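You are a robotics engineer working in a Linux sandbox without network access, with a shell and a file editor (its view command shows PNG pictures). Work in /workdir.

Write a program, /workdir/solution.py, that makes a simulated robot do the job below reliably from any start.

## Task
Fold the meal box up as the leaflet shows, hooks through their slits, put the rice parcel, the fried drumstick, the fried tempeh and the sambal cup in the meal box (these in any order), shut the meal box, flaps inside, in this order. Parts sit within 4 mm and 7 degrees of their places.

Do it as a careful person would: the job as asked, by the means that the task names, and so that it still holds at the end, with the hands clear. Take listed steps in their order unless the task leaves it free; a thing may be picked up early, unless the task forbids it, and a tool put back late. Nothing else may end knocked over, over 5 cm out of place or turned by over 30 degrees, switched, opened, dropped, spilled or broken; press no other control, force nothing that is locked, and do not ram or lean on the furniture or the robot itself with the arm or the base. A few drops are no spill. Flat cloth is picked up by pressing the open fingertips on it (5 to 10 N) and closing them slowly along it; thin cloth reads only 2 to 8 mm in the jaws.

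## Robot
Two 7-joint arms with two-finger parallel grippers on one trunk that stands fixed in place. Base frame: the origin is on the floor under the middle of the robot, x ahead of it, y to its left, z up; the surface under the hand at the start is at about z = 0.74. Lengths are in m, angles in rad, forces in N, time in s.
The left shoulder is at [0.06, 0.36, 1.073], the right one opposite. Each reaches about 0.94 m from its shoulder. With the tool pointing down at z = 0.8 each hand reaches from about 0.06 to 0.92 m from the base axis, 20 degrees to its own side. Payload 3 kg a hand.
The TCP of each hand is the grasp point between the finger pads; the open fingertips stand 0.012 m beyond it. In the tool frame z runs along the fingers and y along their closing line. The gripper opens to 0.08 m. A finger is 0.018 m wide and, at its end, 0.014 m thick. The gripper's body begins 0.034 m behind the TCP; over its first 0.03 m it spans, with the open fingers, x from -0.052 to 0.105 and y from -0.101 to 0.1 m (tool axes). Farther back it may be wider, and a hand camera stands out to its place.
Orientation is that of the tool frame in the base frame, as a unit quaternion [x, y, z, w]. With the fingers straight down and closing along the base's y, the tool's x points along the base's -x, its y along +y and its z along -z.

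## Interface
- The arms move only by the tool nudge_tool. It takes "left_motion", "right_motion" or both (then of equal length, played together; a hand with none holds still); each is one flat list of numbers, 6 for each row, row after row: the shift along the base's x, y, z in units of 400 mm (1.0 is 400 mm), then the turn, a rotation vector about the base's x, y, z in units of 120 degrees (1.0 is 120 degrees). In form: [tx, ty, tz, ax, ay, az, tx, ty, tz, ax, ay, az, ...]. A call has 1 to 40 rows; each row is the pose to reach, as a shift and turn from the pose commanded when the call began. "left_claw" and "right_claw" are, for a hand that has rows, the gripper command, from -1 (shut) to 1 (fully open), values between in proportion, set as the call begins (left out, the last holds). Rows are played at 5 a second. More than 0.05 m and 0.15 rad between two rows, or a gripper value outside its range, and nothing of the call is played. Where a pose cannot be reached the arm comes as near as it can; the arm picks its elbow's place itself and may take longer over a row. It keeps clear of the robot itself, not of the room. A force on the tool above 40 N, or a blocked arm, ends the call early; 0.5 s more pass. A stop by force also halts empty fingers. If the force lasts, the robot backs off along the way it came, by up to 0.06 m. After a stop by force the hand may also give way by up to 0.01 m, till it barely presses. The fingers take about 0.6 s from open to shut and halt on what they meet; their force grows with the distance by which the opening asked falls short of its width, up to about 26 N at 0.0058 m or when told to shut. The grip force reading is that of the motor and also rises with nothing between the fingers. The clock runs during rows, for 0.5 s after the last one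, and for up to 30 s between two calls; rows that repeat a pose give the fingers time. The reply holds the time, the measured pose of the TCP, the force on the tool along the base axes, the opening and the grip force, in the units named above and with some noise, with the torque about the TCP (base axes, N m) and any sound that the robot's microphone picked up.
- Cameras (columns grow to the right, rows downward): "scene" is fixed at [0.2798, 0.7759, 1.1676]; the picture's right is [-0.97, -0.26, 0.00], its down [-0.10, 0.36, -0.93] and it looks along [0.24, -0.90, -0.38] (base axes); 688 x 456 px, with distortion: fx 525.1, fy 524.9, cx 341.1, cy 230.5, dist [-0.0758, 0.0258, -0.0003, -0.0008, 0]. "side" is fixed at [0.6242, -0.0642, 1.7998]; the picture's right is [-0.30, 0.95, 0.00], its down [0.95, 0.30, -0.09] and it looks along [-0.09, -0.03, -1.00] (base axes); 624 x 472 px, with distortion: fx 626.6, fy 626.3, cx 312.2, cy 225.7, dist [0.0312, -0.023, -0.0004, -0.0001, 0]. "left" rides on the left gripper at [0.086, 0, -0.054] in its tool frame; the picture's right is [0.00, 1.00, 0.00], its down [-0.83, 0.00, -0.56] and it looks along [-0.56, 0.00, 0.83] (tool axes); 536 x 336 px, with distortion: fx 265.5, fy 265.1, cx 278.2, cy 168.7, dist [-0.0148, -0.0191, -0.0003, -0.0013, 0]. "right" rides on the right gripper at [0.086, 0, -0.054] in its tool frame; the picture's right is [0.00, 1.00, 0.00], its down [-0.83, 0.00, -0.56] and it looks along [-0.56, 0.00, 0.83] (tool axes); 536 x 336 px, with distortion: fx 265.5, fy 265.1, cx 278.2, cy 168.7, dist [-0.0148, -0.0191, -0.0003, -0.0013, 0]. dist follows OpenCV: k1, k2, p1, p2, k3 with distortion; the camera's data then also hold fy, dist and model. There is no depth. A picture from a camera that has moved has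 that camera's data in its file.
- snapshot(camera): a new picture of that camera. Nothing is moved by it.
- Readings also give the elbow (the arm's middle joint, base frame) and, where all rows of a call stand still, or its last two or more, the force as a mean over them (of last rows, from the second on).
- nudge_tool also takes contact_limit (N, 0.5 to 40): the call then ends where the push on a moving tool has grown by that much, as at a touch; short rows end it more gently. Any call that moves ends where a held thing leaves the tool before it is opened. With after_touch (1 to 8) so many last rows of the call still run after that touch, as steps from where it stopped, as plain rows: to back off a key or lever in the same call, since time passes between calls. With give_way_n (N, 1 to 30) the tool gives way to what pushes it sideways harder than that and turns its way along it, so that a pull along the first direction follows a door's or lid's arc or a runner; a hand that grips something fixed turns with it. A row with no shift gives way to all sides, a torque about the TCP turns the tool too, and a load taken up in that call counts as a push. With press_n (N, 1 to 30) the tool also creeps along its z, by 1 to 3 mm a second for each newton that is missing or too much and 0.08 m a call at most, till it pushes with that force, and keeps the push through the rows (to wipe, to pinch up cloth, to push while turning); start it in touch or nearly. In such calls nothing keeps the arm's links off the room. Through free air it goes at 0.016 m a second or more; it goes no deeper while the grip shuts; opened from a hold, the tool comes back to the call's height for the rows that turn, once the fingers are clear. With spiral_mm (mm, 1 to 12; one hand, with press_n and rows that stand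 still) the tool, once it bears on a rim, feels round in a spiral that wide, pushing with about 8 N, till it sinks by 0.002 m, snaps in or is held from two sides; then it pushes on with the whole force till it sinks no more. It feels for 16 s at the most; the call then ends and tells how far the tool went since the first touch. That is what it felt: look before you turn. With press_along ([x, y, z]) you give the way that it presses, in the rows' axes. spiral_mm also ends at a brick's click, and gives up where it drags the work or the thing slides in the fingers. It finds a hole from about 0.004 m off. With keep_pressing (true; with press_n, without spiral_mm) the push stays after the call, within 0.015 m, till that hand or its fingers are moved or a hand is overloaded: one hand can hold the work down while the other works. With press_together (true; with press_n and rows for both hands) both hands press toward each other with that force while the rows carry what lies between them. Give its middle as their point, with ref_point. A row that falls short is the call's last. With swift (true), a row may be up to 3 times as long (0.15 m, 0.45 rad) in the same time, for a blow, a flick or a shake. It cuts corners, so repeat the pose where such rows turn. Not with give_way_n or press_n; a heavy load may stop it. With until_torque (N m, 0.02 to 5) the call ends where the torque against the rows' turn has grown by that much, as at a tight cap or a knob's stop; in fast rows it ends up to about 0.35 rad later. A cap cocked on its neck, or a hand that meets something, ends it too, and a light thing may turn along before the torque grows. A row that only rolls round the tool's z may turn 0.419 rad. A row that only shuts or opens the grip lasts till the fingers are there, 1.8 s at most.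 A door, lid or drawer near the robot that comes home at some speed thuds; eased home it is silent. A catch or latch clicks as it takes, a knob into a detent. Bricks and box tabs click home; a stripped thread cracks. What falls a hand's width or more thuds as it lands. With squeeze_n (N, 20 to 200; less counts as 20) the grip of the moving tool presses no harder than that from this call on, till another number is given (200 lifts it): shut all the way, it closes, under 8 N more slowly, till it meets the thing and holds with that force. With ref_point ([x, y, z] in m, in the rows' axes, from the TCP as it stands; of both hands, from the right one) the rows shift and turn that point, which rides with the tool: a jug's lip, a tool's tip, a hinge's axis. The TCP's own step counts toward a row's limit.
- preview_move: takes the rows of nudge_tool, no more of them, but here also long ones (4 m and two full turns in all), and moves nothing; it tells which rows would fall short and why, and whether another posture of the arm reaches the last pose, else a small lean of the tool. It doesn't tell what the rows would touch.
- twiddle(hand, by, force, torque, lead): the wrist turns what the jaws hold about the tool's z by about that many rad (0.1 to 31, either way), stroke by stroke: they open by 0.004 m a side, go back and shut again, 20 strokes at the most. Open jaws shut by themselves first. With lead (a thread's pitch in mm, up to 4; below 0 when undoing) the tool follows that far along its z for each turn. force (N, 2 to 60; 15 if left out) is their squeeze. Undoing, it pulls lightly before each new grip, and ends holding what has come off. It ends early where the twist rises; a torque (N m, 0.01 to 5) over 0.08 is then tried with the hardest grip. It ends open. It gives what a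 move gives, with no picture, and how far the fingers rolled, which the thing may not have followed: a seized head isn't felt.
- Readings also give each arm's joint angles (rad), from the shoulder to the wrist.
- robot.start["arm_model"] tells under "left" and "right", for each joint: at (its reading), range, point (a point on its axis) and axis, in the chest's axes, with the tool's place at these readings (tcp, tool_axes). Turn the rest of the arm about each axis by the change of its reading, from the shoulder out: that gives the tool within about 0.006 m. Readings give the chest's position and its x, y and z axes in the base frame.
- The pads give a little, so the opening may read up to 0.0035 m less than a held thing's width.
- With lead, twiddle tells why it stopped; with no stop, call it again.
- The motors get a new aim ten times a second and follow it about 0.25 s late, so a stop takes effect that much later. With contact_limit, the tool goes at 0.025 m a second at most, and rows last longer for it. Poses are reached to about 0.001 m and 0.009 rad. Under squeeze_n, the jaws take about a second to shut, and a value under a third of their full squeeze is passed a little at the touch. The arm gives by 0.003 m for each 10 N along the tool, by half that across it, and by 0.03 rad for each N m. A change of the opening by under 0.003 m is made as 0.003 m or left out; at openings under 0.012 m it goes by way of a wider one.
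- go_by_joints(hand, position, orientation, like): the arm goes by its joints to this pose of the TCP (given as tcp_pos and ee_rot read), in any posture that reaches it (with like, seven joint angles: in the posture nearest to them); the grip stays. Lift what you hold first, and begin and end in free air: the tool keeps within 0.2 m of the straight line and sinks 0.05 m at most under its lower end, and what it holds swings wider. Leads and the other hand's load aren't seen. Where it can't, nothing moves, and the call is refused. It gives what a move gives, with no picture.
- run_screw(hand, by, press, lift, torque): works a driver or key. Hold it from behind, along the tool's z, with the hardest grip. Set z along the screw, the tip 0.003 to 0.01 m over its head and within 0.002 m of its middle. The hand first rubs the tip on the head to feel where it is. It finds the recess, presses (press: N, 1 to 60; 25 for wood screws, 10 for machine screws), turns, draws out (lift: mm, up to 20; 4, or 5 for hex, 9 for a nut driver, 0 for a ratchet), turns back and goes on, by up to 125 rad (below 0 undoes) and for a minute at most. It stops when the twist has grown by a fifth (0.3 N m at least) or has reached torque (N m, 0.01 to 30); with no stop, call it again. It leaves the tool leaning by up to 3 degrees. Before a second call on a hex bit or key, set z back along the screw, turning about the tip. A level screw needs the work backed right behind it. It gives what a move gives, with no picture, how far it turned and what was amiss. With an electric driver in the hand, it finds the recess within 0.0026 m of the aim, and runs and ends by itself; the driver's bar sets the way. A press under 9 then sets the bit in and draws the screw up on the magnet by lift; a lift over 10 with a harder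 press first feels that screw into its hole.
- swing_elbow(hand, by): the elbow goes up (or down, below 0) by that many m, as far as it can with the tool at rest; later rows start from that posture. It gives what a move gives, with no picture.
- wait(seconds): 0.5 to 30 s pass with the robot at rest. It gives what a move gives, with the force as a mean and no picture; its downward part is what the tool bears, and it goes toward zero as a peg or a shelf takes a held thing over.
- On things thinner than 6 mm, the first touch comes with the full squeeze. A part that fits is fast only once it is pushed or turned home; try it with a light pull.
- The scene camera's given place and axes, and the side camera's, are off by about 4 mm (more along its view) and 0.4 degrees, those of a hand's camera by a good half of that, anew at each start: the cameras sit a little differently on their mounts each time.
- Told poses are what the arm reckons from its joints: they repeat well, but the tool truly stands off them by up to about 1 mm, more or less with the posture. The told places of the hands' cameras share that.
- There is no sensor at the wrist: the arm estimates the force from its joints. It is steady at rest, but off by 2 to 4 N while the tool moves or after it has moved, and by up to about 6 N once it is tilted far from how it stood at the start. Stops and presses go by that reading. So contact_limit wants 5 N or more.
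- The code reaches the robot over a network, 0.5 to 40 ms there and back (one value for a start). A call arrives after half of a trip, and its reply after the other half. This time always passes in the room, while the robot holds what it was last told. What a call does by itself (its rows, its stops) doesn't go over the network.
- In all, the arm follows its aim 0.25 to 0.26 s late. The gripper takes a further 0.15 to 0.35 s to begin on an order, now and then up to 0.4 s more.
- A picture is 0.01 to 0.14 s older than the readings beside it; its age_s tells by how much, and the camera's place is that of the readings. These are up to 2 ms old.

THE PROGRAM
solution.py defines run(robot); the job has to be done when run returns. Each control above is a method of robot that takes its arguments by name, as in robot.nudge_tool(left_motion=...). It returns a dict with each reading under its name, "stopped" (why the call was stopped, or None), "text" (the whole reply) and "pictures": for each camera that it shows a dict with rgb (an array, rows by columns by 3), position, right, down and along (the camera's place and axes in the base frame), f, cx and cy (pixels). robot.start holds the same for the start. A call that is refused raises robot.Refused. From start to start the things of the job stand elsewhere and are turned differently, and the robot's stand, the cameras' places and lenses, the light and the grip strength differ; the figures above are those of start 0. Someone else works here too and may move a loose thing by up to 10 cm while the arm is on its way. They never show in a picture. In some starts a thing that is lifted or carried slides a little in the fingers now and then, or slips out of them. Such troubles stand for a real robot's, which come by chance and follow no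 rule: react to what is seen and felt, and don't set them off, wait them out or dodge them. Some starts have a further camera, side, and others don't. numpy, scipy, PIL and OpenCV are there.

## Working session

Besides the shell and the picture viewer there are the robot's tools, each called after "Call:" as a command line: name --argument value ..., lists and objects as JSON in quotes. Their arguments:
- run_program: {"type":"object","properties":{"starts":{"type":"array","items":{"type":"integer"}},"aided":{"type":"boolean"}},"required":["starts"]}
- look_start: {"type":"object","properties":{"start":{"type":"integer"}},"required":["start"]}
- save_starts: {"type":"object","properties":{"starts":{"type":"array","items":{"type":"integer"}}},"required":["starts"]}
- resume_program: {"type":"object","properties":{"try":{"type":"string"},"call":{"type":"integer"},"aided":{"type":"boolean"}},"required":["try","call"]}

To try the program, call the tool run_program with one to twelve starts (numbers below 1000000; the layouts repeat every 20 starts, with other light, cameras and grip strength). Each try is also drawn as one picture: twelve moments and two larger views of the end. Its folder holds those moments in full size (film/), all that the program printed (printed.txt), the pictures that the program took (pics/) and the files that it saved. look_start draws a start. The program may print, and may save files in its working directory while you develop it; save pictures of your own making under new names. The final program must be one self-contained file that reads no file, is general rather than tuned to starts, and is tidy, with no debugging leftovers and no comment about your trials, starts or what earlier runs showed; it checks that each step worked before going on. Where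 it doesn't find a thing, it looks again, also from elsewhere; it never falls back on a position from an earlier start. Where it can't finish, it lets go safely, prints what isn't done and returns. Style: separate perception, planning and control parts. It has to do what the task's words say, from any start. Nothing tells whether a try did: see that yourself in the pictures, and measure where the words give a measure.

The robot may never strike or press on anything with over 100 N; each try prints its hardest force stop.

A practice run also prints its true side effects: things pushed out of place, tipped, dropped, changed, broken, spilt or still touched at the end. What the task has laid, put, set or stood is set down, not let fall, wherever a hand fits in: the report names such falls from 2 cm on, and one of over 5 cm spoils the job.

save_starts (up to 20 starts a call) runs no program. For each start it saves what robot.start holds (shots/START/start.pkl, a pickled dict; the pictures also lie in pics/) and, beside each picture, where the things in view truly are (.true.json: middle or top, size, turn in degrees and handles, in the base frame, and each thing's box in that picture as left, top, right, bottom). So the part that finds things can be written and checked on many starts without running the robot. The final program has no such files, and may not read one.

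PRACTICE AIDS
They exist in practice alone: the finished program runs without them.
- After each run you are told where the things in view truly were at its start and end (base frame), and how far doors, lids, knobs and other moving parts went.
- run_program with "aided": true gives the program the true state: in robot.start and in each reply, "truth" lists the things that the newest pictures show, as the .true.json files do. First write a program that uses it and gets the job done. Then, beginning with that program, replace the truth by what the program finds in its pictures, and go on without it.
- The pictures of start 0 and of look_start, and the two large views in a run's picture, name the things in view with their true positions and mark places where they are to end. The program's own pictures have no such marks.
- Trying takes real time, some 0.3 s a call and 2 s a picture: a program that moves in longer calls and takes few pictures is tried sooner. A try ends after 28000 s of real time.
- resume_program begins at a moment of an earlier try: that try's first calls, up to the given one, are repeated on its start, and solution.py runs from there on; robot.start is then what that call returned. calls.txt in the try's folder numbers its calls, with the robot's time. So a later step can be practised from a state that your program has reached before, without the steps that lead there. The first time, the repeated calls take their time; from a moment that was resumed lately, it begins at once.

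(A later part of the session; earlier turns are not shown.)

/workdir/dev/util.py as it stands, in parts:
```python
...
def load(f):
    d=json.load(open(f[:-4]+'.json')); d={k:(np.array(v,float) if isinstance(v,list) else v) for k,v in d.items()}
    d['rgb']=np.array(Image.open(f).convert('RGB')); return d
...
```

```bash
cd /workdir; dev/L
```

```text
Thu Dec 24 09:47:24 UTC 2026
== /workdir/runs/012_start0
press 4.0 r[ 0.5 -0.5 13.6] F[-1.2  2.1  6.8] | [1. 0. 1.] 86 t0 
dragged 6.9 r[  9.1 117.5  13.6] F[-0.5 -2.7  7.6] | [ 9. 86.  1.] 88 t0 
[493. -53. 740.]
hold 13.4 r[-45.    0.2  13.7] F[-3.5  7.9 21.7] | [1. 0. 1.] 88 t0 
engaged dz 0.6 du -0.9 16.9 l[154.1   0.2  12.8] F[7.6 0.1 0.2] r[-44.8  -0.   13.7] F[-3.3  6.9 21.3] | [1. 0. 1.] 88 t0 
40 19.4 l[140.4  -0.1  49.1] F[6.5 0.6 2.8] r[-45.   -0.5  13.8] F[-3.6  6.2 21.2] | [1. 0. 1.] 88 t0 RW=41
166 23.9 l[54.6 -0.9 26.4] F[7.6 0.3 4.5] | [ 1. -1.  1.] 88 t0 RW=164
off 26.0 l[107.4   0.7  87.5] F[ 0.1  0.  -1.4] | [ 1. -1.  1.] 88 t0 RW=83.4
hold 30.2 l[44.2 -0.2 14.3] F[ 3.   5.3 21. ] | [-1. -0.  1.] 88 t0 RW=83.3
engaged dz 0.2 du -0.1 33.7 r[-154.9    0.3   12.5] F[-9.9 -0.8 -1.9] l[44.2 -0.6 14.2] F[ 3.7  5.1 21.5] | [-1. -0.  1.] 88 t0 RW=83.3
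40 36.2 r[-140.3   -0.2   49. ] F[-4.2 -1.   2.3] l[44.8 -0.8 14.2] F[ 3.5  3.9 20.7] | [-1. -0.  1.] 88 t0 LW=42.2 RW=83.3
166 40.7 r[-54.5  -1.   26.4] F[-7.1  2.3  4.7] | [-1. -1.  1.] 88 t0 LW=163.5 RW=83.3
off 42.8 r[-106.9    0.3   87. ] F[ 1.  -1.1 -0.8] | [-1. -1.  1.] 88 t0 LW=83.3 RW=83.3
engaged dz 0.2 du -0.6 47.9 r[-145.7  -76.6   14.8] F[-6.   0.9  2. ] l[45.4 -0.6 14.4] F[ 2.8  2.  19.9] | [0. 0. 1.] 88 t0 LW=83.3 RW=83.3
60 50.0 r[-140.2  -76.7   23.7] F[-5.2 -0.6  6.7] l[45.5 -0.7 14.4] F[ 3.3  2.  20.3] | [0. 0. 1.] 88 t0 FLH=59.6 LW=83.3 RW=83.3
120 51.3 r[-132.1  -76.5   23.7] F[ 0.9 -0.5  2.3] | [0. 0. 1.] 88 t0 FLH=117.2 LW=83.3 RW=83.3
176 53.0 r[-130.5  -76.1   15. ] F[1.2 0.7 0.7] | [0. 0. 1.] 88 t0 FLH=172 LW=83.3 RW=83.3
off 54.0 r[-133.5  -75.3   37.3] F[ 1.1 -0.2 -1.4] | [0. 0. 1.] 88 t0 FLH=88.8 LW=83.3 RW=83.3
   !! stops so far: 1, the hardest at 40 N
   !! stopped in row 5 (right hand): the force on the tool passed its limit at 40 N (the readings are from after the stop); the commanded pose is now the measured one
   !! stops so far: 1, the hardest at 40 N
engaged dz 0.9 du -3.3 59.3 r[-143.1   76.    14.4] F[-2.1 -0.5  3.5] l[45.5 -0.9 14.8] F[ 1.4 -0.9  0.7] | [2. 0. 1.] 87 t0 LW=83.1 RW=83.2
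   !! stops so far: 1, the hardest at 40 N
60 61.4 r[-136.    75.8   21. ] F[ 1.   0.2 -0.3] l[45.3 -0.8 14.8] F[ 0.4 -0.3  0.6] | [4. 0. 1.] 86 t0 LW=83.2 RW=83.1
   !! stops so far: 1, the hardest at 40 N
120 62.7 r[-130.    76.1   21.4] F[ 0.8  0.2 -2. ] | [4. 0. 1.] 87 t0 LW=83.2 RW=83.1
   !! stops so far: 1, the hardest at 40 N
176 64.4 r[-128.    75.4   14.1] F[ 0.5  0.9 -3.1] | [4. 0. 1.] 87 t0 LW=83.2 RW=83.1
   !! stops so far: 1, the hardest at 40 N
off 65.4 r[-133.9   75.8   35.8] F[ 1.3 -0.  -0.7] | [4. 0. 1.] 87 t0 LW=83.2 RW=83.1
   !! stops so far: 1, the hardest at 40 N
   !! stops so far: 1, the hardest at 40 N
hold 69.6 r[-45.1  -0.4  13.7] F[-4.   8.1 25.6] | [ 0. -1.  1.] 87 t0 FLH=87.7 LW=83.1 RW=83.1
   !! stops so far: 1, the hardest at 40 N
   !! stops so far: 1, the hardest at 40 N
   !! stops so far: 1, the hardest at 40 N
engaged dz 0.5 du -1.1 74.0 l[145.3 -76.1  14.8] F[ 8.  -0.   3.7] r[-44.9  -1.1  13.6] F[-3.4  6.1 24.9] | [ 0. -1.  1.] 87 t0 FLH=87.7 LW=83.1 RW=83.1
   !! stops so far: 1, the hardest at 40 N
60 76.1 l[142.  -76.5  22. ] F[9.1 0.7 5. ] r[-45.1  -1.3  13.6] F[-3.5  5.6 24.9] | [ 0. -2.  1.] 86 t0 FLH=87.7 FRH=41.9 LW=83.1 RW=83.1
   !! stops so far: 1, the hardest at 40 N
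120 77.4 l[130.5 -76.8  23.8] F[-0.5  1.   4.6] | [ 0. -2.  1.] 86 t0 FLH=87.7 FRH=123.4 LW=83.1 RW=83.1
   !! stops so far: 1, the hardest at 40 N
176 79.1 l[130.1 -76.4  15.2] F[0.3 0.3 4.1] | [ 0. -2.  1.] 86 t0 FLH=87.7 FRH=172 LW=83.1 RW=83.1
   !! stops so far: 1, the hardest at 40 N
off 80.0 l[133.6 -76.1  36.6] F[-0.4  0.8 -1.6] | [ 0. -2.  1.] 87 t0 FLH=87.7 FRH=89.9 LW=83.1 RW=83.1
   !! stops so far: 1, the hardest at 40 N
   !! stops so far: 1, the hardest at 40 N
   !! stops so far: 1, the hardest at 40 N
engaged dz 0.4 du -0.8 85.4 l[145.5  75.9  14.6] F[8.6 0.2 3.9] r[-45.    0.2  13.8] F[-3.1  3.9 24.2] | [0. 0. 1.] 87 t0 FLH=87.7 LW=83.1 RW=83.1
   !! stops so far: 1, the hardest at 40 N
60 87.5 l[141.8  76.1  22. ] F[10.7  1.4  5.8] r[-45.3  -0.   13.8] F[-3.8  3.2 24.1] | [0. 0. 1.] 87 t0 BRH=44.1 FLH=87.7 LW=83.1 RW=83.1
   !! stops so far: 1, the hardest at 40 N
120 88.8 l[132.8  75.8  21.3] F[ 0.6 -0.2 -0.3] | [0. 0. 1.] 87 t0 BRH=121.6 FLH=87.7 LW=83.1 RW=83.1
   !! stops so far: 1, the hardest at 40 N
176 90.5 l[129.9  75.9  15. ] F[ 1.5 -0.   4.6] | [0. 0. 1.] 87 t0 BRH=172 FLH=87.7 LW=83.1 RW=83.1
   !! stops so far: 1, the hardest at 40 N
off 91.4 l[133.   75.8  36.4] F[ 0.  -0.5 -1.7] | [0. 0. 1.] 87 t0 BRH=89.6 FLH=87.7 LW=83.1 RW=83.1
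   !! stops so far: 1, the hardest at 40 N
end 94.2 | [0. 0. 1.] 87 t0 BRH=88.4 FLH=87.7 LW=83.1 RW=83.1
```

```bash
cd /workdir && ls && cat dev/lib1.py && cat dev/p1.py && cat dev/mk.py && cat dev/util.py && cat dev/L
```

```text
dev
pics
runs
shots
solution.py
start0
tmp
import numpy as np, cv2, time
from scipy.spatial.transform import Rotation as Rot, Slerp
np.set_printoptions(precision=1, suppress=True, linewidth=200)
def rz(a): return Rot.from_euler('z',a,degrees=True).as_matrix()
def ry(a): return Rot.from_euler('y',a,degrees=True).as_matrix()
def rx(a): return Rot.from_euler('x',a,degrees=True).as_matrix()
def cs(a): return np.array([np.cos(np.radians(a)),np.sin(np.radians(a))])
V=lambda *a: np.array(a,float)
D0=np.diag([1.,-1,-1])
def ori(az,pitch=0,roll=0): return rz(az)@ry(pitch)@rx(roll)@D0
HAND={1:'left',-1:'right'}
LOG=open('log.txt','w')
def log(*a):
    print(*a,file=LOG); LOG.flush()
SH={'meal box':'box','left wall':'LW','right wall':'RW','front wall':'FW','back wall':'BW','lid':'LID','tuck flap':'TF','left lid wing':'LWG','right lid wing':'RWG'}
for a in('front','back'):
    for b in('left','right'):
        SH[f'{a} {b} corner tab']=(a[0]+b[0]).upper()+'T'; SH[f'{a} {b} hook']=(a[0]+b[0]).upper()+'H'
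def truth(r): return {SH.get(t['name'].replace('meal box ',''),t['name']):t for t in r.get('truth',[])}
KNOWN=('time','left','right','chest')
class Rig:
    """poses in mm in the work frame (origin o, rotation Rb); hands are +1 (left) and -1 (right)"""
    def __init__(s,robot):
        s.r=robot; s.last=robot.start; s.cmd={}; s.o=V(0,0,740); s.Rb=np.eye(3)
        if 'time' not in s.last: s.last=robot.wait(seconds=0.5)
        for h in HAND: s.sync(h)
    def raw(s,h): return 1000*V(*s.last[HAND[h]+'_tcp_pos']),Rot.from_quat(s.last[HAND[h]+'_ee_rot']).as_matrix()
    def loc(s,p): return (p[0]-s.o)@s.Rb,s.Rb.T@p[1]
    def at(s,h): return s.loc(s.raw(h))
    def aim(s,h): return s.loc(s.cmd[h])
    def force(s,h): return V(*s.last[HAND[h]+'_contact_force'])@s.Rb
    def sync(s,h): s.cmd[h]=s.raw(h)
    def rows(s,h,way):
        a=s.cmd[h]; out=[]
        for p,R,v in way:
            b=(s.o+s.Rb@V(*p),s.Rb@R)
            n=int(max(1,np.ceil(np.linalg.norm(b[0]-a[0])/min(v*0.2,48)-1e-6),np.ceil(Rot.from_matrix(b[1]@a[1].T).magnitude()/0.145)))
            sl=Slerp([0,1],Rot.from_matrix([a[1],b[1]]))
            out+=[(a[0]+(b[0]-a[0])*t,sl(t).as_matrix()) for t in np.arange(1,n+1)/n]; a=b
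        return out
    def move(s,ways,claw={},**kw):
        paths={h:s.rows(h,w) for h,w in ways.items()}
        for h in claw: paths.setdefault(h,[s.cmd[h]])
        n=max(len(p) for p in paths.values())
        paths={h:p+[p[-1]]*(n-len(p)) for h,p in paths.items()}
        for i in range(0,n,40):
            a=dict(kw)
            for h,p in paths.items():
                p0,R0=s.cmd[h]; rows=[]
                for q,R in p[i:i+40]: rows+=list((q-p0)/400)+list(Rot.from_matrix(R@R0.T).as_rotvec()/np.radians(120))
                a[HAND[h]+'_motion']=[float(x) for x in rows]
                if h in claw: a[HAND[h]+'_claw']=float(claw[h]/40-1)
            s.last=s.r.nudge_tool(**a)
            for l in s.last['text'].split('\n'):
                if not l.startswith(KNOWN) or ':' not in l: log('   !!',l)
            if s.last['stopped']:
                for h in HAND: s.sync(h)
                return False
            for h,p in paths.items():
                s.cmd[h]=p[i:i+40][-1]
                if np.linalg.norm(s.cmd[h][0]-s.raw(h)[0])>3+0.8*np.linalg.norm(s.force(h)):
                    log('   SHORT',h,s.aim(h)[0],s.at(h)[0],s.last[HAND[h]+'_joint angles']); s.sync(h)
        return True
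    def go(s,h,*way,claw=None,**kw): return s.move({h:way} if way else {},{} if claw is None else {h:claw},**kw)
    def wait(s,t): s.last=s.r.wait(seconds=t)
    def snap(s,*cams):
        for c in cams: r=s.r.snapshot(camera=HAND.get(c,c))
        return r['pictures'][HAND.get(c,c)]
    def reframe(s):
        T=truth(s.last); b=T['box']; yaw=b['yaw']
        ax=[np.degrees(np.arctan2(T[k]['axis'][1],T[k]['axis'][0]))-o for k,o in(('LW',90),('RW',-90),('FW',180),('BW',0),('LID',0)) if k in T]
        if ax: yaw+=((ax[0]-yaw+180)%360-180)*0.8
        s.o=V(b['centre'][0]*1000,b['centre'][1]*1000,740); s.Rb=rz(yaw)
    def st(s,tag,*hs):
        T=truth(s.last); b=T.get('box')
        log(tag,s.last['time'],*[f"{HAND[h][0]}{s.at(h)[0]} F{s.force(h)}" for h in hs],
            b and f"| {((1000*V(*b['centre'])-s.o)@s.Rb).round()} {b['yaw']:g} t{b['tilt']}",' '.join(f"{k}={T[k]['now']:g}" for k in sorted(T) if abs(T[k].get('now',0))>1.5))
def hold(A,h,x,y,R,gap=80,other=None):
    ways={h:[(V(*A.aim(h)[0][:2],110),A.aim(h)[1],200),((x,y,110),R,200),((x,y,19),R,150)]}
    cl={h:gap}
    if other:
        p,R2,g=other; cl[-h]=g
        ways[-h]=[(V(*A.aim(-h)[0][:2],110),A.aim(-h)[1],200),((p[0],p[1],110),R2,200),(p+V(0,0,5),R2,150)]
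    A.move(ways,cl)
    A.go(h,((x,y,5),R,12)); A.st('hold',h)
def edge_pose(s,hx,y,u,z,lean=0):
    R=ori(90-90*s,-lean)
    return V(s*(hx+u),y,z)-R@V(-9,0,12),R
def engage(A,h,P,L):
    """P(u,z)->pose. touch the table, then the edge. returns measured dz, du"""
    A.go(h,(*P(L+4,4),100),(*P(L+4,-2),10))
    dz=A.at(h)[0][2]-P(L+4,0)[0][2]
    A.go(h,(*P(L+4,dz),10),(*P(L-4,dz-0.2),8))
    du=(A.at(h)[0]-P(L,dz)[0])@(P(1,0)[0]-P(0,0)[0])
    A.st(f'engaged dz {dz:.1f} du {du:.1f}',h,-h)
    return dz,du
def side_wall(A,s):
    P=lambda u,z:edge_pose(s,88,0,u,z)
    dz,du=engage(A,s,P,58)
    A.go(s,*[(*P(*((54.5+du)*cs(a)+[0,dz])),25) for a in range(4,41,4)]); A.st('40',s,-s)
    A.go(s,(*P(62,33),100),(*P(62,3),100),*[(*P(*(58*cs(b)-[0,11])),100) for b in np.linspace(14,90,8)],*[(*P(*(46*cs(b)+[0,1])),100) for b in (90,105,120,135,150,160,164,166)]); A.st('166',s)
    A.go(s,*[(*P(*(46*cs(b)+[0,1])),100) for b in (150,130,110,90)],(*P(10,50),100),(*P(10,75),100)); A.st('off',s)
def hook(A,s,y):
    lean=18
    P=lambda u,z,l=lean:edge_pose(s,130.3,y,u,z,l)
    p=A.aim(s)[0]
    A.go(s,(*P(15,max(p[2]-12,25)),150))
    dz,du=engage(A,s,P,11.2)
    r=8
    A.go(s,*[(*P(*(r*cs(a)+[du,dz])),10) for a in (15,30,45,60)]); A.st('60',s,-s)
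    A.go(s,*[(*P(*(r*cs(a)+[du,dz+1]),lean*(1-(a-60)/120)),12) for a in (75,90,105,120)]); A.st('120',s)
    A.go(s,*[(*P(*(r*cs(a)+[du,dz+1]),lean*(1-(a-60)/120)),10) for a in (135,150,160,168,176)]); A.st('176',s)
    A.go(s,(*P(-6,25,0),60)); A.st('off',s)
def run(robot):
    A=Rig(robot); A.reframe()
    # drag
    R=ori(90)
    A.move({-1:[((0,0,150),R,200),((0,0,19),R,150),((0,0,10),R,12)],1:[((250,50,200),ori(0),200)]}); A.st('press',-1)
    tgt=(V(460,-50,750)-A.o)@A.Rb
    A.go(-1,(tgt,A.Rb.T@rz(90)@R,50)); A.st('dragged',-1); A.go(-1,(tgt+V(0,0,30),A.aim(-1)[1],100))
    A.reframe(); log(A.o)
    for s in (1,-1):
        hold(A,-s,-s*45,0,ori(90+90*s,4),other=(*edge_pose(s,88,0,62,0),0))
        A.snap(s)
        side_wall(A,s); A.reframe()
    for s in (-1,1):
        if s==1: hold(A,-s,-s*45,0,ori(90+90*s,4),other=(*edge_pose(s,130.3,-76,15,20,18),0)); A.snap(s)
        for y in (-76,76):
            hook(A,s,y); A.reframe()
        A.snap(s)
    A.move({h:[(V(*A.aim(h)[0][:2],110),A.aim(h)[1],100)] for h in HAND}); A.snap('scene'); A.wait(0.5); A.st('end')
#!/usr/bin/env python3
"""mk.py files... : concatenates into solution.py, adds which_start(robot) for experiments"""
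import sys,glob,json,re
F={}
for f in glob.glob('/workdir/shots/*/pics/000_scene.json'):
    F[int(f.split('/')[-3])]=json.load(open(f))['position']
src=''.join(open('/workdir/dev/'+f).read()+'\n' for f in sys.argv[1:])
if 'which_start' in src:
    src+=f"\n_FP={F}\ndef which_start(robot):\n    p=robot.start['pictures']['scene']['position']\n    return min(_FP,key=lambda k:np.linalg.norm(p-_FP[k]))\n"
compile(src,'solution.py','exec')
open('/workdir/solution.py','w').write(src)
import json,glob,numpy as np,cv2,os,sys
from PIL import Image
def load(f):
    d=json.load(open(f[:-4]+'.json')); d={k:(np.array(v,float) if isinstance(v,list) else v) for k,v in d.items()}
    d['rgb']=np.array(Image.open(f).convert('RGB')); return d
def project(p,P):
    P=np.asarray(P,float)-p['position']
    z=P@p['along']; x=P@p['right']/z; y=P@p['down']/z
    k1,k2,p1,p2,k3=p.get('dist',np.zeros(5)); r2=x*x+y*y; k=1+k1*r2+k2*r2**2+k3*r2**3
    u=x*k+2*p1*x*y+p2*(r2+2*x*x); v=y*k+p1*(r2+2*y*y)+2*p2*x*y
    bad=(z<=0.005)|(r2>2.2)
    return np.stack([np.where(bad,-1e4,u*p['f']+p['cx']),np.where(bad,-1e4,v*p.get('fy',p['f'])+p['cy'])],-1)
def montage(fs,out='tmp/a.png',cols=3,scale=1,crop=None):
    ims=[np.array(Image.open(f).convert('RGB')) if isinstance(f,str) else f for f in fs]
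    if crop: ims=[i[crop[1]:crop[3],crop[0]:crop[2]] for i in ims]
    ims=[cv2.resize(i,None,fx=scale,fy=scale,interpolation=cv2.INTER_CUBIC if scale>=1 else cv2.INTER_AREA) for i in ims]
    h=max(i.shape[0] for i in ims);w=max(i.shape[1] for i in ims);cols=min(cols,len(ims))
    M=np.zeros((h*((len(ims)+cols-1)//cols),w*cols,3),np.uint8)
    for k,i in enumerate(ims):
        if isinstance(fs[k],str): cv2.putText(i,os.path.basename(fs[k])[:-4],(3,14),0,0.5,(255,255,0),1)
        M[h*(k//cols):h*(k//cols)+i.shape[0],w*(k%cols):w*(k%cols)+i.shape[1]]=i
    Image.fromarray(M).save(out)
def lastrun(k=1): return sorted(glob.glob('/workdir/runs/*'),key=lambda f:int(os.path.basename(f).split('_')[0]))[-k]
#!/bin/bash
date; for d in $(ls -d /workdir/runs/* | tail -${1:-1}); do echo == $d; cat $d/log.txt; done
```

```bash
cd /workdir && ls runs runs/012* tmp dev shots/0 shots/0/pics && cat runs/012*/log.txt | cut -c1-260 | grep -v 'stops so far' | head -150
```

```text
dev:
L
e1.py
e2.py
e3.py
e4.py
e5.py
lib0.py
lib1.py
mk.py
p1.py
util.py

runs:
002_start15
003_start15
004_start19
005_start19
006_start19
007_start19
008_start19
008_start39
010_start0
010_start19
010_start39
010_start59
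011_start0
011_start19
011_start39
012_start0

runs/012_start0:
calls.txt
film
film.png
log.txt
pics
printed.txt
solution.py

shots/0:
pics
start.pkl

shots/0/pics:
000_left.json
000_left.png
000_left.true.json
000_right.json
000_right.png
000_right.true.json
000_scene.json
000_scene.png
000_scene.true.json
000_side.json
000_side.png
000_side.true.json

tmp:
a.png
all_left.png
all_right.png
all_scene.png
all_side.png
b.png
geo.py
lay.py
ov.py
rect.py
press 4.0 r[ 0.5 -0.5 13.6] F[-1.2  2.1  6.8] | [1. 0. 1.] 86 t0 
dragged 6.9 r[  9.1 117.5  13.6] F[-0.5 -2.7  7.6] | [ 9. 86.  1.] 88 t0 
[493. -53. 740.]
hold 13.4 r[-45.    0.2  13.7] F[-3.5  7.9 21.7] | [1. 0. 1.] 88 t0 
engaged dz 0.6 du -0.9 16.9 l[154.1   0.2  12.8] F[7.6 0.1 0.2] r[-44.8  -0.   13.7] F[-3.3  6.9 21.3] | [1. 0. 1.] 88 t0 
40 19.4 l[140.4  -0.1  49.1] F[6.5 0.6 2.8] r[-45.   -0.5  13.8] F[-3.6  6.2 21.2] | [1. 0. 1.] 88 t0 RW=41
166 23.9 l[54.6 -0.9 26.4] F[7.6 0.3 4.5] | [ 1. -1.  1.] 88 t0 RW=164
off 26.0 l[107.4   0.7  87.5] F[ 0.1  0.  -1.4] | [ 1. -1.  1.] 88 t0 RW=83.4
hold 30.2 l[44.2 -0.2 14.3] F[ 3.   5.3 21. ] | [-1. -0.  1.] 88 t0 RW=83.3
engaged dz 0.2 du -0.1 33.7 r[-154.9    0.3   12.5] F[-9.9 -0.8 -1.9] l[44.2 -0.6 14.2] F[ 3.7  5.1 21.5] | [-1. -0.  1.] 88 t0 RW=83.3
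40 36.2 r[-140.3   -0.2   49. ] F[-4.2 -1.   2.3] l[44.8 -0.8 14.2] F[ 3.5  3.9 20.7] | [-1. -0.  1.] 88 t0 LW=42.2 RW=83.3
166 40.7 r[-54.5  -1.   26.4] F[-7.1  2.3  4.7] | [-1. -1.  1.] 88 t0 LW=163.5 RW=83.3
off 42.8 r[-106.9    0.3   87. ] F[ 1.  -1.1 -0.8] | [-1. -1.  1.] 88 t0 LW=83.3 RW=83.3
engaged dz 0.2 du -0.6 47.9 r[-145.7  -76.6   14.8] F[-6.   0.9  2. ] l[45.4 -0.6 14.4] F[ 2.8  2.  19.9] | [0. 0. 1.] 88 t0 LW=83.3 RW=83.3
60 50.0 r[-140.2  -76.7   23.7] F[-5.2 -0.6  6.7] l[45.5 -0.7 14.4] F[ 3.3  2.  20.3] | [0. 0. 1.] 88 t0 FLH=59.6 LW=83.3 RW=83.3
120 51.3 r[-132.1  -76.5   23.7] F[ 0.9 -0.5  2.3] | [0. 0. 1.] 88 t0 FLH=117.2 LW=83.3 RW=83.3
176 53.0 r[-130.5  -76.1   15. ] F[1.2 0.7 0.7] | [0. 0. 1.] 88 t0 FLH=172 LW=83.3 RW=83.3
off 54.0 r[-133.5  -75.3   37.3] F[ 1.1 -0.2 -1.4] | [0. 0. 1.] 88 t0 FLH=88.8 LW=83.3 RW=83.3
   !! stopped in row 5 (right hand): the force on the tool passed its limit at 40 N (the readings are from after the stop); the commanded pose is now the measured one
engaged dz 0.9 du -3.3 59.3 r[-143.1   76.    14.4] F[-2.1 -0.5  3.5] l[45.5 -0.9 14.8] F[ 1.4 -0.9  0.7] | [2. 0. 1.] 87 t0 LW=83.1 RW=83.2
60 61.4 r[-136.    75.8   21. ] F[ 1.   0.2 -0.3] l[45.3 -0.8 14.8] F[ 0.4 -0.3  0.6] | [4. 0. 1.] 86 t0 LW=83.2 RW=83.1
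120 62.7 r[-130.    76.1   21.4] F[ 0.8  0.2 -2. ] | [4. 0. 1.] 87 t0 LW=83.2 RW=83.1
176 64.4 r[-128.    75.4   14.1] F[ 0.5  0.9 -3.1] | [4. 0. 1.] 87 t0 LW=83.2 RW=83.1
off 65.4 r[-133.9   75.8   35.8] F[ 1.3 -0.  -0.7] | [4. 0. 1.] 87 t0 LW=83.2 RW=83.1
hold 69.6 r[-45.1  -0.4  13.7] F[-4.   8.1 25.6] | [ 0. -1.  1.] 87 t0 FLH=87.7 LW=83.1 RW=83.1
engaged dz 0.5 du -1.1 74.0 l[145.3 -76.1  14.8] F[ 8.  -0.   3.7] r[-44.9  -1.1  13.6] F[-3.4  6.1 24.9] | [ 0. -1.  1.] 87 t0 FLH=87.7 LW=83.1 RW=83.1
60 76.1 l[142.  -76.5  22. ] F[9.1 0.7 5. ] r[-45.1  -1.3  13.6] F[-3.5  5.6 24.9] | [ 0. -2.  1.] 86 t0 FLH=87.7 FRH=41.9 LW=83.1 RW=83.1
120 77.4 l[130.5 -76.8  23.8] F[-0.5  1.   4.6] | [ 0. -2.  1.] 86 t0 FLH=87.7 FRH=123.4 LW=83.1 RW=83.1
176 79.1 l[130.1 -76.4  15.2] F[0.3 0.3 4.1] | [ 0. -2.  1.] 86 t0 FLH=87.7 FRH=172 LW=83.1 RW=83.1
off 80.0 l[133.6 -76.1  36.6] F[-0.4  0.8 -1.6] | [ 0. -2.  1.] 87 t0 FLH=87.7 FRH=89.9 LW=83.1 RW=83.1
engaged dz 0.4 du -0.8 85.4 l[145.5  75.9  14.6] F[8.6 0.2 3.9] r[-45.    0.2  13.8] F[-3.1  3.9 24.2] | [0. 0. 1.] 87 t0 FLH=87.7 LW=83.1 RW=83.1
60 87.5 l[141.8  76.1  22. ] F[10.7  1.4  5.8] r[-45.3  -0.   13.8] F[-3.8  3.2 24.1] | [0. 0. 1.] 87 t0 BRH=44.1 FLH=87.7 LW=83.1 RW=83.1
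120 88.8 l[132.8  75.8  21.3] F[ 0.6 -0.2 -0.3] | [0. 0. 1.] 87 t0 BRH=121.6 FLH=87.7 LW=83.1 RW=83.1
176 90.5 l[129.9  75.9  15. ] F[ 1.5 -0.   4.6] | [0. 0. 1.] 87 t0 BRH=172 FLH=87.7 LW=83.1 RW=83.1
off 91.4 l[133.   75.8  36.4] F[ 0.  -0.5 -1.7] | [0. 0. 1.] 87 t0 BRH=89.6 FLH=87.7 LW=83.1 RW=83.1
end 94.2 | [0. 0. 1.] 87 t0 BRH=88.4 FLH=87.7 LW=83.1 RW=83.1
```

View /workdir/runs/012_start0/film.png

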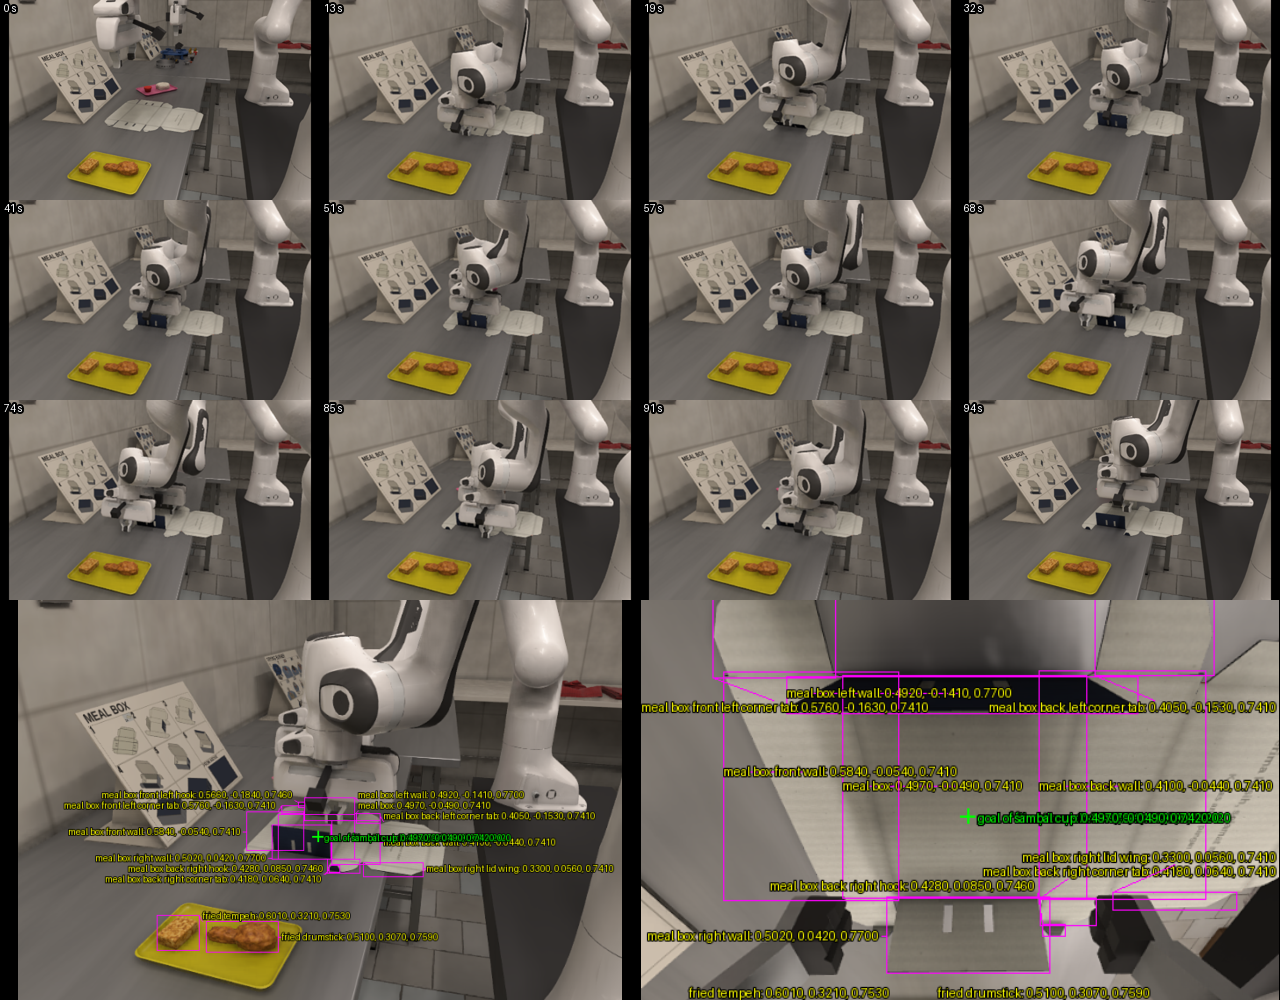

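View /workdir/start0/pics/000_scene.png

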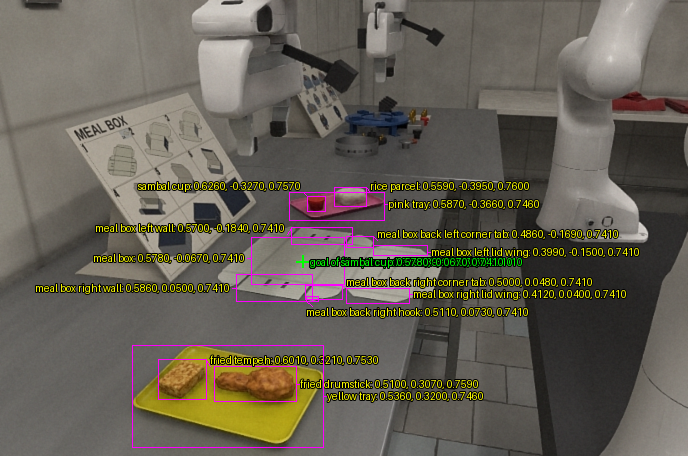

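```bash
cd /workdir && cat shots/0/pics/000_side.true.json | python3 -c "
import json,sys
for t in json.load(sys.stdin): print(t)
" | cut -c1-600; ls runs/012_start0/pics; cat tmp/rect.py; ls pics
```

```text
time_s
things
000_left.json
000_left.png
000_right.json
000_right.png
000_scene.json
000_scene.png
000_side.json
000_side.png
008_left.json
008_left.png
018_right.json
018_right.png
044_right.json
044_right.png
048_left.json
048_left.png
067_left.json
067_left.png
069_scene.json
069_scene.png
import sys; sys.path.insert(0,'dev')
from util import *
def rect(p,c,yaw,x0,x1,y0,y1,res):
    a=np.radians(yaw);R=np.array([[np.cos(a),-np.sin(a),0],[np.sin(a),np.cos(a),0],[0,0,1]])
    X,Y=np.meshgrid(np.arange(x0,x1,res),np.arange(y1,y0,-res))
    P=np.stack([X,Y,0*X],-1)/1000@R.T+c
    uv=project(p,P).astype(np.float32)
    im=cv2.remap(p['rgb'],uv[...,0],uv[...,1],cv2.INTER_CUBIC)
    im=np.clip((im.astype(float)-60)*2,0,255).astype(np.uint8)
    g=10 if res<0.2 else 20
    for x in range(int(np.ceil(x0/g))*g,x1,g):
        for y in range(int(np.ceil(y0/g))*g,y1,g):
            cv2.circle(im,(round((x-x0)/res),round((y1-y)/res)),1,(255,0,0),-1)
        cv2.putText(im,str(x),(round((x-x0)/res)-12,12),0,0.35,(255,255,0))
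    for y in range(int(np.ceil(y0/g))*g,y1,g): cv2.putText(im,str(y),(0,round((y1-y)/res)+4),0,0.35,(255,255,0))
    return im
c=np.array([0.587,0.01,0.7415])
d='runs/004_start19/pics/'
a=rect(load(d+'005_right.png'),c,-104,-170,170,-165,275,0.45)
b=rect(load(d+'012_right.png'),c,-104,-165,-70,-155,35,0.19)
Image.fromarray(np.hstack([a[:977],b[:977]])).save('tmp/a.png')
```

```bash
cd /workdir && python3 -c "
import json,sys
for t in json.load(open('shots/0/pics/000_side.true.json'))['things']: print(t)
" | cut -c1-520; ls runs/00[2-4]*/pics; cat runs/012_start0/printed.txt | head -50
```

```text
{'name': 'meal box', 'centre': [0.578, -0.067, 0.741], 'size': [0.176, 0.116, 0.002], 'yaw': 86.0, 'tilt': 0, 'foot_top_z': [0.74, 0.741], 'box': [259, 205, 383, 307]}
{'name': 'rice parcel', 'centre': [0.559, -0.395, 0.76], 'size': [0.056, 0.075, 0.032], 'yaw': 132.0, 'tilt': 0, 'foot_top_z': [0.744, 0.776], 'box': [117, 163, 159, 208]}
{'name': 'meal box inside', 'top': [0.578, -0.067, 0.741], 'size': [0.151, 0.103], 'yaw': 86.0}
{'name': 'fried drumstick', 'centre': [0.51, 0.307, 0.759], 'size': [0.042, 0.103, 0.03], 'yaw': 94.0, 'tilt': 0, 'foot_top_z': [0.744, 0.774], 'box': [538, 269, 566, 316]}
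{'name': 'fried tempeh', 'centre': [0.601, 0.321, 0.753], 'size': [0.05, 0.034, 0.018], 'yaw': 80.0, 'tilt': 0, 'foot_top_z': [0.744, 0.762], 'box': [523, 325, 561, 357]}
{'name': 'sambal cup', 'centre': [0.626, -0.327, 0.757], 'size': [0.043, 0.043, 0.026], 'yaw': 136.0, 'tilt': 0, 'foot_top_z': [0.744, 0.77], 'box': [148, 221, 175, 248]}
{'name': 'yellow tray', 'centre': [0.536, 0.32, 0.746], 'size': [0.13, 0.2, 0.012], 'yaw': 86.0, 'tilt': 0, 'foot_top_z': [0.74, 0.752], 'box': [496, 263, 590, 372]}
{'name': 'meal box back left hook', 'centre': [0.493, -0.196, 0.741], 'moves': 'turns', 'axis': [-1.0, 0.07, 0.0], 'pivot': [0.493, -0.191, 0.741], 'now': 0.0, 'shut_open': [90.0, 0.0], 'box': [259, 180, 269, 191]}
{'name': 'meal box back right hook', 'centre': [0.511, 0.073, 0.741], 'moves': 'turns', 'axis': [1.0, -0.07, 0.0], 'pivot': [0.511, 0.068, 0.741], 'now': 0.0, 'shut_open': [90.0, 0.0], 'box': [408, 237, 416, 248]}
{'name': 'meal box back left corner tab', 'centre': [0.486, -0.169, 0.741], 'moves': 'turns', 'axis': [-1.0, 0.07, 0.0], 'pivot': [0.485, -0.151, 0.741], 'now': 0.0, 'shut_open': [90.0, 0.0], 'box': [264, 171, 296, 201]}
{'name': 'meal box left lid wing', 'centre': [0.399, -0.15, 0.741], 'handles': [[0.399, -0.153, 0.741]], 'moves': 'turns', 'axis': [-1.0, 0.07, 0.0], 'pivot': [0.4, -0.14, 0.741], 'now': 0.0, 'shut_open': [90.0, 0.0], 'box': [293, 115, 323, 172]}
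{'name': 'meal box back right corner tab', 'centre': [0.5, 0.048, 0.741], 'moves': 'turns', 'axis': [1.0, -0.07, 0.0], 'pivot': [0.497, 0.029, 0.741], 'now': 0.0, 'shut_open': [90.0, 0.0], 'box': [384, 213, 413, 250]}
{'name': 'meal box left wall', 'centre': [0.57, -0.184, 0.741], 'handles': [[0.569, -0.203, 0.741]], 'moves': 'turns', 'axis': [-1.0, 0.07, 0.0], 'pivot': [0.572, -0.155, 0.741], 'now': 0.0, 'shut_open': [90.0, 0.0], 'box': [228, 193, 285, 268]}
{'name': 'meal box right wall', 'centre': [0.586, 0.05, 0.741], 'handles': [[0.588, 0.07, 0.741]], 'moves': 'turns', 'axis': [1.0, -0.07, 0.0], 'pivot': [0.584, 0.021, 0.741], 'now': 0.0, 'shut_open': [90.0, 0.0], 'box': [357, 243, 414, 320]}
{'name': 'meal box right lid wing', 'centre': [0.412, 0.04, 0.741], 'handles': [[0.412, 0.044, 0.741]], 'moves': 'turns', 'axis': [1.0, -0.07, 0.0], 'pivot': [0.412, 0.031, 0.741], 'now': 0.0, 'shut_open': [90.0, 0.0], 'box': [394, 151, 425, 209]}
{'name': 'pink tray', 'centre': [0.587, -0.366, 0.746], 'size': [0.13, 0.2, 0.012], 'yaw': 136.0, 'tilt': 0, 'foot_top_z': [0.74, 0.752], 'box': [91, 139, 208, 274]}
runs/002_start15/pics:
000_left.json
000_left.png
000_right.json
000_right.png
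000_scene.json
000_scene.png
000_side.json
000_side.png

runs/003_start15/pics:
000_left.json
000_left.png
000_right.json
000_right.png
000_scene.json
000_scene.png
000_side.json
000_side.png
002_right.json
002_right.png
004_right.json
004_right.png
006_right.json
006_right.png
009_right.json
009_right.png
011_right.json
011_right.png
013_right.json
013_right.png
015_right.json
015_right.png
018_right.json
018_right.png
020_right.json
020_right.png
022_right.json
022_right.png

runs/004_start19/pics:
000_left.json
000_left.png
000_right.json
000_right.png
000_scene.json
000_scene.png
000_side.json
000_side.png
005_right.json
005_right.png
008_right.json
008_right.png
012_right.json
012_right.png
015_right.json
015_right.png
019_right.json
019_right.png
022_right.json
022_right.png
026_right.json
026_right.png
029_right.json
029_right.png
033_right.json
033_right.png
037_right.json
037_right.png
040_right.json
040_right.png
044_right.json
044_right.png
048_right.json
048_right.png
051_right.json
051_right.png
055_right.json
055_right.png
```

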